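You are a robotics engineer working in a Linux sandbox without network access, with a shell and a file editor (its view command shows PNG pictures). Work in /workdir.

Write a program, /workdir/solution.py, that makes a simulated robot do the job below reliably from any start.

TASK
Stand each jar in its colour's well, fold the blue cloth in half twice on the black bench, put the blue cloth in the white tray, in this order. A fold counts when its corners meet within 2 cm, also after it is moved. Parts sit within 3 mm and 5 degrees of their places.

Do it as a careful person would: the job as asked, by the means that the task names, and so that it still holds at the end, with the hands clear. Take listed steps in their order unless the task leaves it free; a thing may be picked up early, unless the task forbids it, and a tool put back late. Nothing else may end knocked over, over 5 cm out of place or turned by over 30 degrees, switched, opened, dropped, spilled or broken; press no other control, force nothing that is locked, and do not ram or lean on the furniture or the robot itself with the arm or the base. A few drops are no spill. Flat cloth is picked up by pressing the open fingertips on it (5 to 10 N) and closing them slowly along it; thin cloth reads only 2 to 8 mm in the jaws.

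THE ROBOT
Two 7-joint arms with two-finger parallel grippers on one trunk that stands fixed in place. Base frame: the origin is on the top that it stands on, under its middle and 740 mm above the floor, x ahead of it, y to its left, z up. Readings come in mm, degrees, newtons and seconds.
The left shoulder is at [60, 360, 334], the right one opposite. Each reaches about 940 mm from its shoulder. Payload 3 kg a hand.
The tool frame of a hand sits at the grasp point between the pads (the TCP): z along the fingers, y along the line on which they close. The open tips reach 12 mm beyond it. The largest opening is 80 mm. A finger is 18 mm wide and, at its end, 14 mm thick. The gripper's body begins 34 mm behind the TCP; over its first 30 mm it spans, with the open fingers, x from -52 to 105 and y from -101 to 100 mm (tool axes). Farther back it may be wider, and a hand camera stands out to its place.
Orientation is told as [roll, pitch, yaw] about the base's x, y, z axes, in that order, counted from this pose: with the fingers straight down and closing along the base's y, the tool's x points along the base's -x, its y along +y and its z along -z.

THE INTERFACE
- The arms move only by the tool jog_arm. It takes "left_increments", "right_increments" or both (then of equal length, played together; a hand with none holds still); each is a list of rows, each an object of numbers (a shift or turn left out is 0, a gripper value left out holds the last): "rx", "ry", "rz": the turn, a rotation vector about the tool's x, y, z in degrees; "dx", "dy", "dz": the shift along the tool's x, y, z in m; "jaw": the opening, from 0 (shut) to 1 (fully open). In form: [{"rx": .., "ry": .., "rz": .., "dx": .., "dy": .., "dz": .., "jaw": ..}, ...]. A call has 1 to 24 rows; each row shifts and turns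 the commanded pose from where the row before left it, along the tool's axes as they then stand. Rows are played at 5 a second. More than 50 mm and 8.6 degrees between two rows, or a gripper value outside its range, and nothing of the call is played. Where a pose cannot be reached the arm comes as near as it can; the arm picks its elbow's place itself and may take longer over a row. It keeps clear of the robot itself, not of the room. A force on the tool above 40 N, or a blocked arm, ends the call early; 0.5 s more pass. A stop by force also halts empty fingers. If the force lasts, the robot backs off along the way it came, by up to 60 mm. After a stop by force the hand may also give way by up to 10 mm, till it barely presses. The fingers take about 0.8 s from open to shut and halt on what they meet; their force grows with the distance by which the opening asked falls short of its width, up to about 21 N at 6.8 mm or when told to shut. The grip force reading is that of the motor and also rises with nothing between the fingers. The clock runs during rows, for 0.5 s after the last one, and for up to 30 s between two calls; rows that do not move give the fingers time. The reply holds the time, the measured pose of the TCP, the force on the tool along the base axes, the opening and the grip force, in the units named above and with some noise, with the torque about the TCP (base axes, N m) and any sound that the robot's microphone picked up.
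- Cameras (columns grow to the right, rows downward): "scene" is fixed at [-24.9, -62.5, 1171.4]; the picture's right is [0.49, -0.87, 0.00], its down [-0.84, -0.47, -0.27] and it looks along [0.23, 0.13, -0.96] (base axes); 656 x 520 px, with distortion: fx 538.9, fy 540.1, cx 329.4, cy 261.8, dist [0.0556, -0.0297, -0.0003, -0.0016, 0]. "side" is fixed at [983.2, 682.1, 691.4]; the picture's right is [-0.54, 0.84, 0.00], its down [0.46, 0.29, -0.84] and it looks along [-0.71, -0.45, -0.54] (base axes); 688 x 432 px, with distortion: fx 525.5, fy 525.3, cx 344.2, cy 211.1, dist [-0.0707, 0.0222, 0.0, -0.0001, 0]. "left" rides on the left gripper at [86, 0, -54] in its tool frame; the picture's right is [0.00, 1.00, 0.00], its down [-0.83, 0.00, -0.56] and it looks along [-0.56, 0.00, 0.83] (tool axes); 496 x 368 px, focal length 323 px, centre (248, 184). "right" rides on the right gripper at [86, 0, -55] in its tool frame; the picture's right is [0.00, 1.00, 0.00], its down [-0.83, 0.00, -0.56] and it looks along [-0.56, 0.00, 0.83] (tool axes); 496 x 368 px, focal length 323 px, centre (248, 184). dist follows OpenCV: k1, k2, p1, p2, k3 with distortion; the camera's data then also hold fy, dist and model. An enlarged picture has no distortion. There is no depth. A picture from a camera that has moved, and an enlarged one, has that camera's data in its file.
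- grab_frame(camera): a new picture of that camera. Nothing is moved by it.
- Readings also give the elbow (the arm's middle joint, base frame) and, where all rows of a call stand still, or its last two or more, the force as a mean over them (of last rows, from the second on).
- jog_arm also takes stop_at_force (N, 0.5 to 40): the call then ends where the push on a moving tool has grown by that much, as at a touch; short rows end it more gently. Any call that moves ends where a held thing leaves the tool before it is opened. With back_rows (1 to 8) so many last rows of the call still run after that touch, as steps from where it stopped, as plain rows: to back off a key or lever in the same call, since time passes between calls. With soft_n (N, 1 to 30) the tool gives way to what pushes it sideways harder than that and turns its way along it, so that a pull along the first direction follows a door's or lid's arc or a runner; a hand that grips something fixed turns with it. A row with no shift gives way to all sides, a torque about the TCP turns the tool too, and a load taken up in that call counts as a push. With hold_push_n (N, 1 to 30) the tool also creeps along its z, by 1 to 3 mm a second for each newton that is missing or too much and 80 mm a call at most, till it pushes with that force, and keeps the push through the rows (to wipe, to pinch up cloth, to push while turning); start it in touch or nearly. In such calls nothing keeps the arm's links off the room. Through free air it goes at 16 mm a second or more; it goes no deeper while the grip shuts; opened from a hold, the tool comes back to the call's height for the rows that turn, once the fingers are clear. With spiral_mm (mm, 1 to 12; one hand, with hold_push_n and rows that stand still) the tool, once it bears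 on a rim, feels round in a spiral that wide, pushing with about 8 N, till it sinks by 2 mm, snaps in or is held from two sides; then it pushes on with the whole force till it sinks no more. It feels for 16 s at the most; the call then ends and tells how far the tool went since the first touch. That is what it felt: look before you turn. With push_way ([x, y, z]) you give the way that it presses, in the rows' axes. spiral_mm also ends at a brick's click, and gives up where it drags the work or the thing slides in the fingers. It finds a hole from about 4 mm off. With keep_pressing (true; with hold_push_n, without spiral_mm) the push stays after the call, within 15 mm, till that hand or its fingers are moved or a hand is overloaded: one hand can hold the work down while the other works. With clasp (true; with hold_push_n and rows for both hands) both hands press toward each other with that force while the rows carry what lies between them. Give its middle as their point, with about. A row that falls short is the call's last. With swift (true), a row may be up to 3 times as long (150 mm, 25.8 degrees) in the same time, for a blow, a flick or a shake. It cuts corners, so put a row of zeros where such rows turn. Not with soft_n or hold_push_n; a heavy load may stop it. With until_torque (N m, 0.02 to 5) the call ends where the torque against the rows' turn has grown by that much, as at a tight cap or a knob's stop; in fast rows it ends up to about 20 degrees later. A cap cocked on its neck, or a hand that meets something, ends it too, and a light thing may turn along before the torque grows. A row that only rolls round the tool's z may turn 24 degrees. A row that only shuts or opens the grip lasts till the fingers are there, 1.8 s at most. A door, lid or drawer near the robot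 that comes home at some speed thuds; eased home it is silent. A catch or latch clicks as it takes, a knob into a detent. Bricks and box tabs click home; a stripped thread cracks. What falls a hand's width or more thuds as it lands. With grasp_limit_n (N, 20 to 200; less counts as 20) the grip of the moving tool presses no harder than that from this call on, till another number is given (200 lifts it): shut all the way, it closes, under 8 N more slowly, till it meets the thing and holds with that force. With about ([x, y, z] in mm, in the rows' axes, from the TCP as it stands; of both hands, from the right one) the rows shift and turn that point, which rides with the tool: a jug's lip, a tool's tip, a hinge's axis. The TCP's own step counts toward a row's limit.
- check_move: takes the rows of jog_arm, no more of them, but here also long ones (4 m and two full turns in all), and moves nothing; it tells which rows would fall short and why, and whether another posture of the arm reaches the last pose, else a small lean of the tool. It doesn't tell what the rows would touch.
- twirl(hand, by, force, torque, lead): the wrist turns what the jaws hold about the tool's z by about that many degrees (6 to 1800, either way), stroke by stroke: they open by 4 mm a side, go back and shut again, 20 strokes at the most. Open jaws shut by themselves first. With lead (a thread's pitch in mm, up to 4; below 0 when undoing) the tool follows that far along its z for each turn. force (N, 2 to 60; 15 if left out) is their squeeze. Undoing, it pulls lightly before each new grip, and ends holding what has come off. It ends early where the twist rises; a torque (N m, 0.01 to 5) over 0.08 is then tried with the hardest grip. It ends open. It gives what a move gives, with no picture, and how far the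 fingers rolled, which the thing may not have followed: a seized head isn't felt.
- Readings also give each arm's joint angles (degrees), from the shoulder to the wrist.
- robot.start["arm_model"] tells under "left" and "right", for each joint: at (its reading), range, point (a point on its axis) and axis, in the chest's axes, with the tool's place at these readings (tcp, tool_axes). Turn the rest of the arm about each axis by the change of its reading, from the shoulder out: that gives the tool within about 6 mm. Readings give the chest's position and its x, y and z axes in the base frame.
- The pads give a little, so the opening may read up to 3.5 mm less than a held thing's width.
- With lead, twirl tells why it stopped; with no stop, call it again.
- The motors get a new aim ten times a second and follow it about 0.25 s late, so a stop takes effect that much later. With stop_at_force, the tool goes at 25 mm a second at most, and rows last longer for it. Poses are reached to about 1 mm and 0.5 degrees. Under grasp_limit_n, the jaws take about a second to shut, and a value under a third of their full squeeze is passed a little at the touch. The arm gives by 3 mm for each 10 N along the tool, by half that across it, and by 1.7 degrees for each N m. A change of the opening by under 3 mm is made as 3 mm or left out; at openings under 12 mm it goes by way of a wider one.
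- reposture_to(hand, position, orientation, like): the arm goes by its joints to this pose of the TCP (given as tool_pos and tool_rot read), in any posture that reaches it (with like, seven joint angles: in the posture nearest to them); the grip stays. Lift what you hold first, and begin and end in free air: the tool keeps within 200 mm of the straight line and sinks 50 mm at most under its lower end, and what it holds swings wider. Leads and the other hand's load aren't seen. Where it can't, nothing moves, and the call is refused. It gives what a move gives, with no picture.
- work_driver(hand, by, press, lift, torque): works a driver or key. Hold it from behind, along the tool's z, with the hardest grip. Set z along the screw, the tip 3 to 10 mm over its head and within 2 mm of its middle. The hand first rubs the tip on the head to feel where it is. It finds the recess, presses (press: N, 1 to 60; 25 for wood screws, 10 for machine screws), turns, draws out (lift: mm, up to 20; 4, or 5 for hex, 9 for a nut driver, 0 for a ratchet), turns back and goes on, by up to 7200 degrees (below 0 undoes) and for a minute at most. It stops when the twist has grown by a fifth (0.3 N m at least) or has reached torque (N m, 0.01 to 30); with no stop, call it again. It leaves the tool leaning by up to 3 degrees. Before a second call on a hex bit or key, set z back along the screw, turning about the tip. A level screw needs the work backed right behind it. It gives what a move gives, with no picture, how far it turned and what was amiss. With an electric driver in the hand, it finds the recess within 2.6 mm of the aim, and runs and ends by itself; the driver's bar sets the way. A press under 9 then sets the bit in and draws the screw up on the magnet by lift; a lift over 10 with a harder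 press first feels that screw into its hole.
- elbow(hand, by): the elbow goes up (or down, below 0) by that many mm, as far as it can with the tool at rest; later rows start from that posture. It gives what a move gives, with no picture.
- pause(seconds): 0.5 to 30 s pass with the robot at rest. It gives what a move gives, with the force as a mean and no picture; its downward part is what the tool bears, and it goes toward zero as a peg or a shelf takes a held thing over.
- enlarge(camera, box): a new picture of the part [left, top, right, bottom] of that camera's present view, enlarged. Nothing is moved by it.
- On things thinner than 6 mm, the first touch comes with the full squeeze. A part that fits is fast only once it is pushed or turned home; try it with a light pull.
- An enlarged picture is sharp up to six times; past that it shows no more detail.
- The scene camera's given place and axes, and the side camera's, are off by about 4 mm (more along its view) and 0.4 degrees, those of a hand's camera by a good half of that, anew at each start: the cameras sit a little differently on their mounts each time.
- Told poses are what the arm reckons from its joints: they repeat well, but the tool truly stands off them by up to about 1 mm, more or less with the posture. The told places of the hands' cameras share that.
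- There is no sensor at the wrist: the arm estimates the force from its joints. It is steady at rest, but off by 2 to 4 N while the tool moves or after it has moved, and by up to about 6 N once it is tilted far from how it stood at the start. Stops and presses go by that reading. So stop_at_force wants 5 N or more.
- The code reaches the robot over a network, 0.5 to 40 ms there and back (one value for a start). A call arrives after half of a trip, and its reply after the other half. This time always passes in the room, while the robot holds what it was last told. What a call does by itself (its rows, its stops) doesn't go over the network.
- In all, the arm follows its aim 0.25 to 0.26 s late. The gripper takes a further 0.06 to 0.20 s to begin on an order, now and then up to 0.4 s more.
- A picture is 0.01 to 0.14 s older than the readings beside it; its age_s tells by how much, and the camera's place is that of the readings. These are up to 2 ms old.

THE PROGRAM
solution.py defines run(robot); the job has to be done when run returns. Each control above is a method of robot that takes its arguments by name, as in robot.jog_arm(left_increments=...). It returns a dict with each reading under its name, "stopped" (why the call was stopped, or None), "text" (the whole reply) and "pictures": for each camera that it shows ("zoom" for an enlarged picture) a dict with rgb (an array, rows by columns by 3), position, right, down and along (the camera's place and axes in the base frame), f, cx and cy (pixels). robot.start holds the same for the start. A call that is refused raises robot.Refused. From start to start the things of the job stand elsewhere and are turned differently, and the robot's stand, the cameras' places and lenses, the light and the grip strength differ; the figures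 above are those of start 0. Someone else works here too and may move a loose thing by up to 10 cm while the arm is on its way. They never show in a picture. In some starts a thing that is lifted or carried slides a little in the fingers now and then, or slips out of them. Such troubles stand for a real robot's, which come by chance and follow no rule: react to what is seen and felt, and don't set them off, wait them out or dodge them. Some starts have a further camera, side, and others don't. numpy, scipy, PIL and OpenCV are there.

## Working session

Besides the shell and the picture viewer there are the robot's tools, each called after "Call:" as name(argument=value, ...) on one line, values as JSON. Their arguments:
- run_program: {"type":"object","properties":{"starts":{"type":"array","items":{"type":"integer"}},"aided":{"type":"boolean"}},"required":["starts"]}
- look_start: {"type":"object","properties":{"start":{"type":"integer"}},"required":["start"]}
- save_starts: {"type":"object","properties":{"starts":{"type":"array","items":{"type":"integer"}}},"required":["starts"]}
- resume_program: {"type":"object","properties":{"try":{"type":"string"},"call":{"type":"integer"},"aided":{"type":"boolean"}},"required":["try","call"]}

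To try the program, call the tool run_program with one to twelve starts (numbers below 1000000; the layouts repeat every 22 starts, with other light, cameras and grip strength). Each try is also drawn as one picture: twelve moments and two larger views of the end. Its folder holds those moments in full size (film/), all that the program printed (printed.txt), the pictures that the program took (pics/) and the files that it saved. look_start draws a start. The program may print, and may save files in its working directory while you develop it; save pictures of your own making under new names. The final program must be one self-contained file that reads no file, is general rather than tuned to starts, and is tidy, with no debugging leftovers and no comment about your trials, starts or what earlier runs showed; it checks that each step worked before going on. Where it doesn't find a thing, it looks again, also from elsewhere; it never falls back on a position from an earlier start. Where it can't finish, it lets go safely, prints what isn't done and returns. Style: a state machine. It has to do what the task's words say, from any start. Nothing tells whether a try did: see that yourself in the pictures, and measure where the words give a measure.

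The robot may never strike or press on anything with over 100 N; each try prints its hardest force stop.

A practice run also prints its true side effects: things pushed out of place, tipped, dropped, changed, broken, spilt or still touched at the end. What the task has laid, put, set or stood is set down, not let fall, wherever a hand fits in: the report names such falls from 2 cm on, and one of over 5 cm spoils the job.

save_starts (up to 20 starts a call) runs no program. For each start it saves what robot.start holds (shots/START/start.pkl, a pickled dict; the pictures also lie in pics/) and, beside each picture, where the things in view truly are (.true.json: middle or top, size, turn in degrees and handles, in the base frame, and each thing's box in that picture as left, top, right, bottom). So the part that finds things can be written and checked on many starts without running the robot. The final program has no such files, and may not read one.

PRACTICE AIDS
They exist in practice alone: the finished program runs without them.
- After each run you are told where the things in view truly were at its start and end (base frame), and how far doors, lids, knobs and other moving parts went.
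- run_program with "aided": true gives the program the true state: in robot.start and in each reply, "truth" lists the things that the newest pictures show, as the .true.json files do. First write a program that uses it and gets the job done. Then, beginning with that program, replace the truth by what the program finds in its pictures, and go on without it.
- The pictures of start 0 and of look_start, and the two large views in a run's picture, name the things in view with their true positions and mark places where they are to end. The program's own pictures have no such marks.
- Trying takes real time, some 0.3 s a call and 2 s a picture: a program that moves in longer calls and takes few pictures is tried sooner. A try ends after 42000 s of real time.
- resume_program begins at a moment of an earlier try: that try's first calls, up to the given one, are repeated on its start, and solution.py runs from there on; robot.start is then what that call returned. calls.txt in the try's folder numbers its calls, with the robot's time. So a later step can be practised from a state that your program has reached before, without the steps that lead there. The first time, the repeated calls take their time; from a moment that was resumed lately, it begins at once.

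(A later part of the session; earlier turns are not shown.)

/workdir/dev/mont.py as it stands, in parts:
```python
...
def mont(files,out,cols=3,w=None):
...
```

View /workdir/view/m.png

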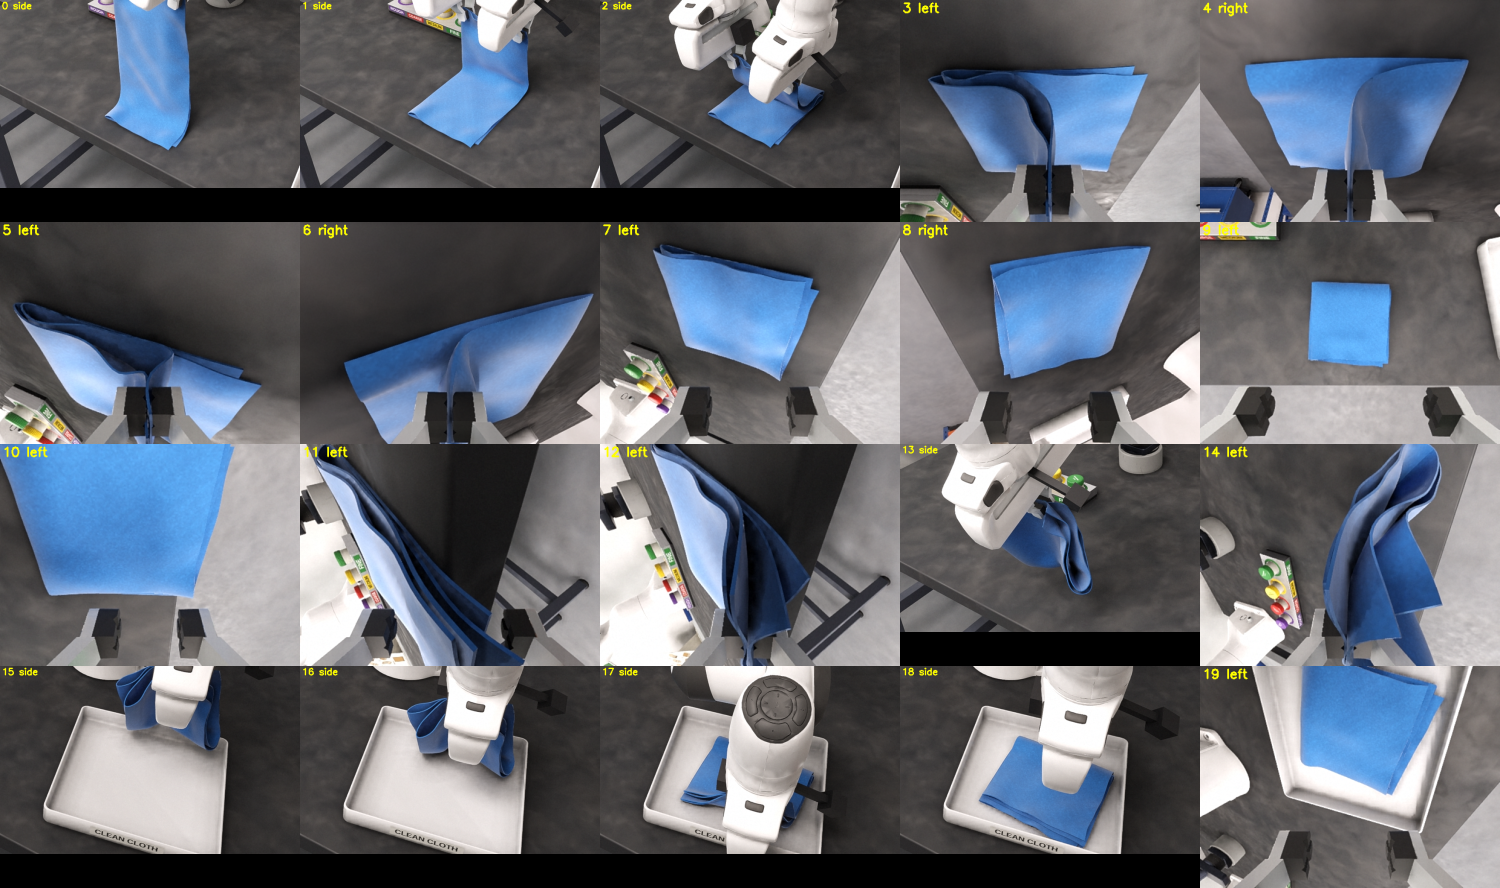

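```bash
cd /workdir; python3 - <<'E'
import json,glob,numpy as np,sys,cv2,pickle
sys.path.insert(0,'dev'); from mont import mont
from collections import Counter
C=Counter(); ims=[]
for s in range(40):
    t={}
    for f in glob.glob(f'shots/{s}/pics/*.true.json'):
        d=json.load(open(f)); d=d if isinstance(d,list) else d.get('things',d)
        for x in d: t[x['name']]=x
    b=t.get('black bench',{}); C[str({k:v for k,v in b.items() if k not in('box','name')})]+=1
    if s<24:
        p=pickle.load(open(f'shots/{s}/start.pkl','rb'))['pictures']['scene']['rgb'][...,::-1].copy(); cv2.putText(p,str(s),(4,40),0,1.5,(0,255,255),3); ims.append(p)
print(C); mont(ims,'view/m.png',6,250)
E
sed -n 40,252p src/40_jars.py
```

```text
Counter({"{'top': [150.0, 200.0, 0.0], 'size': [1290.0, 750.0], 'yaw': 90.0}": 35, "{'top': [150.0, 150.0, 0.0], 'size': [1290.0, 750.0], 'yaw': 90.0}": 4, '{}': 1})
    def obstacles(self):
        """Rows of x, y and radius for all that stands about, but for the jar in work."""
        discs = [(*xy, LID_RADIUS) for colour, xy in self.jars.items() if colour != self.colour]
        discs += [(*xy, 48.0) for xy in self.wells.values()]
        if self.heap is not None:
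            discs += [(*xy, 0.0) for xy in self.heap[::4]]
        return np.array(discs)

    def room(self, start, end):
        discs = self.obstacles()
        return (gap_to_line(discs[:, :2], start, end) - discs[:, 2]).min()

    def survey(self):
        """Looks over the bench with both hands' cameras, from another place each time."""
        arms = self.arms
        poses = SURVEYS[self.surveys % len(SURVEYS)]
        self.surveys += 1
        arms.rise(TRAVEL_Z + 50, *HANDS)
        arms.move({hand: [poses[hand]] for hand in HANDS}, opening=60)
        views = [arms.look(hand) for hand in ("right", "left")]
        for view in views:
            self.note_wells(view)
        for view in views:
            self.note_jars(view)
        self.heap = max((o for o in map(find_cloth, views) if o is not None), key=area, default=None)
        DEV.log("survey", list(self.wells), list(self.jars), self.seated)  # DEV
        if len(self.wells) < len(JAR_COLOURS):
            return self.survey
        return self.choose_jar if "left" in arms.fix else self.calibrate

    def calibrate(self):
        """Views the wells from several sides to learn how the left camera truly sits."""
        arms = self.arms
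        arms.go("right", PARKED["right"])
        middle = np.append(np.mean(list(self.wells.values()), 0), HOLDER_TOP)
        pictures = []
        for yaw, pitch, distance in ((-10, 34, 450), (-30, 10, 180), (-130, 15, 180),
                                     (-140, 15, 380), (-80, 30, 260), (-100, 0, 220)):
            pose = looking_at(middle, distance, yaw, pitch)
            if arms.can_reach({"left": [pose]}) and not arms.play({"left": [pose]}):
                view = arms.look("left")
                pictures.append(view.picture)
            fix = calibrated(pictures) if len(pictures) > 3 else None
            if fix is not None:
                arms.fix["left"] = fix
                DEV.log("fix", fix)  # DEV
                for picture in pictures:
                    self.note_wells(View(picture, fix))
                return self.choose_jar
        return self.survey

    def choose_jar(self):
        """Takes next the jar that has the most room about it."""
        if len(self.seated) == len(JAR_COLOURS):
            return self.check_jars
        if not self.jars:
            return self.survey

        def room_about(colour):
            self.colour = colour
            return self.room(self.jars[colour], self.jars[colour])

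        self.colour = max(self.jars, key=room_about)
        return self.approach_jar

    def grasp_attitudes(self, hand, xy):
        """Ways to turn the hand over a jar: those with room for the fingers come first."""
        def merit(yaw):
            reach = 37 * towards(yaw + 90)
            room = min(self.room(xy + reach, xy + reach), self.room(xy - reach, xy - reach))
            return min(room, 30) - 0.05 * abs(yaw + 100 * SIDE[hand])

        yaws = [SIDE[hand] * yaw for yaw in range(-180, 1, 15)]
        return [attitude(yaw) for yaw in sorted(yaws, key=merit, reverse=True)]

    def approach_jar(self):
        arms, xy = self.arms, self.jars[self.colour]
        for hand in HANDS:
            if norm(arms.aim[OTHER[hand]].p - PARKED[OTHER[hand]].p) > 20:
                arms.rise(TRAVEL_Z + 50, OTHER[hand])
                arms.go(OTHER[hand], PARKED[OTHER[hand]])
            now = arms.aim[hand]
            for R in self.grasp_attitudes(hand, xy):
                way = [at(now.p, max(now.p[2], TRAVEL_Z), now.R), at(xy, TRAVEL_Z, R), at(xy, 85, R)]
                if arms.can_reach({hand: way + [at(xy, JAR_GRIP_Z, R)]}):
                    self.hand = hand
                    arms.go(hand, *way, opening=60)
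                    return self.grasp_jar
        del self.jars[self.colour]
        raise Trouble("no hand reaches the %s jar" % self.colour)

    def grasp_jar(self):
        """Looks before the fingers go down and again before they shut."""
        arms, hand, colour = self.arms, self.hand, self.colour
        R, expected = arms.aim[hand].R, self.jars.pop(colour)
        view = arms.look(hand)
        xy = find_lid(view, colour)
        if xy is None:
            return self.survey
        self.jars[colour] = xy
        if norm(xy - expected) > 15:
            return self.approach_jar
        arms.go(hand, at(xy, 62, R))
        met = arms.feel(hand, at(xy, JAR_GRIP_Z, R), 8)
        between_fingers = find_lid(arms.look(hand), colour)
        DEV.log("grasp", colour, xy, between_fingers, met)  # DEV
        if arms.pose(hand).p[2] > JAR_GRIP_Z + 4 or (between_fingers is not None and norm(between_fingers - xy) > 6):
            arms.go(hand, at(xy, 85, R))
            return self.grasp_jar
        arms.grip(0, hand)
        if not self.holds_jar():
            raise Trouble("the %s jar is not in the fingers" % colour)
        del self.jars[colour]
        return self.carry_jar if hand == "left" else self.bring_jar_nearer

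    def holds_jar(self):
        return abs(self.arms.opening(self.hand) - 2 * LID_RADIUS) < 4.5

    def carrying_way(self, goal, R):
        """The way to a place with the jar in hand: just off the bench where that is clear."""
        now = self.arms.aim[self.hand]
        start = now.p[:2] + min(norm(goal - now.p[:2]), 20) * unit(goal - now.p[:2])
        z = JAR_GRIP_Z + (10 if self.room(start, goal) > 42 else 62)
        return [at(now.p, z, now.R), at(goal, z, R)]

    def set_jar_down(self):
        """Stands the jar in hand on the nearest free spot that the left hand can come to."""
        arms, hand = self.arms, self.hand
        now = arms.aim[hand]
        spots = [np.array([x, y], float) for x in range(290, 451, 20) for y in range(-150, 151, 20)]
        spot = max(spots, key=lambda xy: min(self.room(xy, xy), 70) - 0.02 * norm(xy - now.p[:2]))
        arms.rise(JAR_GRIP_Z + 32 if now.p[2] > JAR_GRIP_Z + 2 else 0, hand)
        arms.go(hand, *self.carrying_way(spot, now.R), at(spot, JAR_GRIP_Z + 10, now.R))
        arms.feel(hand, at(spot, JAR_GRIP_Z - 0.5, now.R), 6, step=2.0)
        arms.grip(60, hand)
        arms.rise(TRAVEL_Z, hand)
        self.jars[self.colour] = spot

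    def bring_jar_nearer(self):
        self.set_jar_down()
        return self.approach_jar

    def carry_jar(self):
        arms, well = self.arms, self.wells[self.colour]
        before = well + [95, 0]
        over = HOLDER_TOP + JAR_GRIP_Z + 13
        for yaw in (-120, -105, -135, -90, -70):
            R = attitude(yaw)
            way = self.carrying_way(before, R)
            height = max(over, way[-1].p[2])
            way += [at(before, height, R), at(well, height, R), at(well, over, R)]
            if arms.can_reach({"left": way + [at(well, WELL_FLOOR + JAR_GRIP_Z, R)]}):
                arms.go("left", *way, step=35.0)
                return self.seat_jar
        raise Trouble("the %s well is out of reach" % self.colour)

    def seat_jar(self):
        """Sets the jar's foot over the ring by sight and lowers it by feel."""
        arms, colour = self.arms, self.colour
        R, drop = arms.aim["left"].R, JAR_GRIP_Z
        for nudge in ((0, 0), (0, 0), (1.5, 0), (-1.5, 0), (0, 1.5), (0, -1.5)):
            if not self.holds_jar():
                raise Trouble("the %s jar has slipped out" % colour)
            view, expected = arms.look("left"), self.wells[colour]
            self.note_wells(view)
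            offset = foot_offset(view, arms.pose("left"), drop)
            DEV.log("seat", colour, expected, self.wells[colour], offset)  # DEV
            if norm(self.wells[colour] - expected) > 10:
                arms.rise(JAR_GRIP_Z + 62, "left")
                return self.carry_jar
            xy = self.wells[colour] + R[:2, :2] @ nudge - (0 if offset is None else offset)
            arms.go("left", at(xy, HOLDER_TOP + drop + 5, R))
            if not arms.feel("left", at(xy, HOLDER_TOP + drop - 6, R), 6, step=2.0):
                arms.feel("left", at(xy, WELL_FLOOR + drop, R), 7, step=2.5)
            z = arms.pose("left").p[2]
            if z < WELL_FLOOR + drop + 7 and self.holds_jar():
                return self.release_jar
            drop = max(JAR_GRIP_Z, z - HOLDER_TOP)
            arms.rise(HOLDER_TOP + drop + 13, "left")
        raise Trouble("the %s jar does not go in" % colour)

    def release_jar(self):
        arms = self.arms
        arms.grip(46, "left")
        self.put.add(self.colour)
        arms.rise(TRAVEL_Z, "left")
        view = arms.look("left")
        self.note_wells(view)
        self.note_jars(view)
        DEV.log("released", self.colour, self.seated, self.jars, {k: (t["centre"], t["tilt"]) for k, t in DEV.truth.items() if "jar" in k})  # DEV
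        return self.choose_jar

    def check_jars(self):
        """Looks down on the holder once more, to see all four jars in their wells."""
        arms = self.arms
        middle = np.append(np.mean(list(self.wells.values()), 0), HOLDER_TOP)
        arms.go("left", looking_at(middle, 260, -50, 25))
        self.seated.clear()
        view = arms.look("left")
        self.note_wells(view)
        self.note_jars(view)
        DEV.log("check", self.wells, self.seated, self.jars)  # DEV
        return None if len(self.seated) == len(JAR_COLOURS) else self.survey

    def recover(self):
        """Puts down a jar that is still held, and looks afresh."""
        if self.hand and self.holds_jar():
            self.set_jar_down()
        elif self.hand:
            self.arms.grip(50, self.hand)
        return self.survey
```

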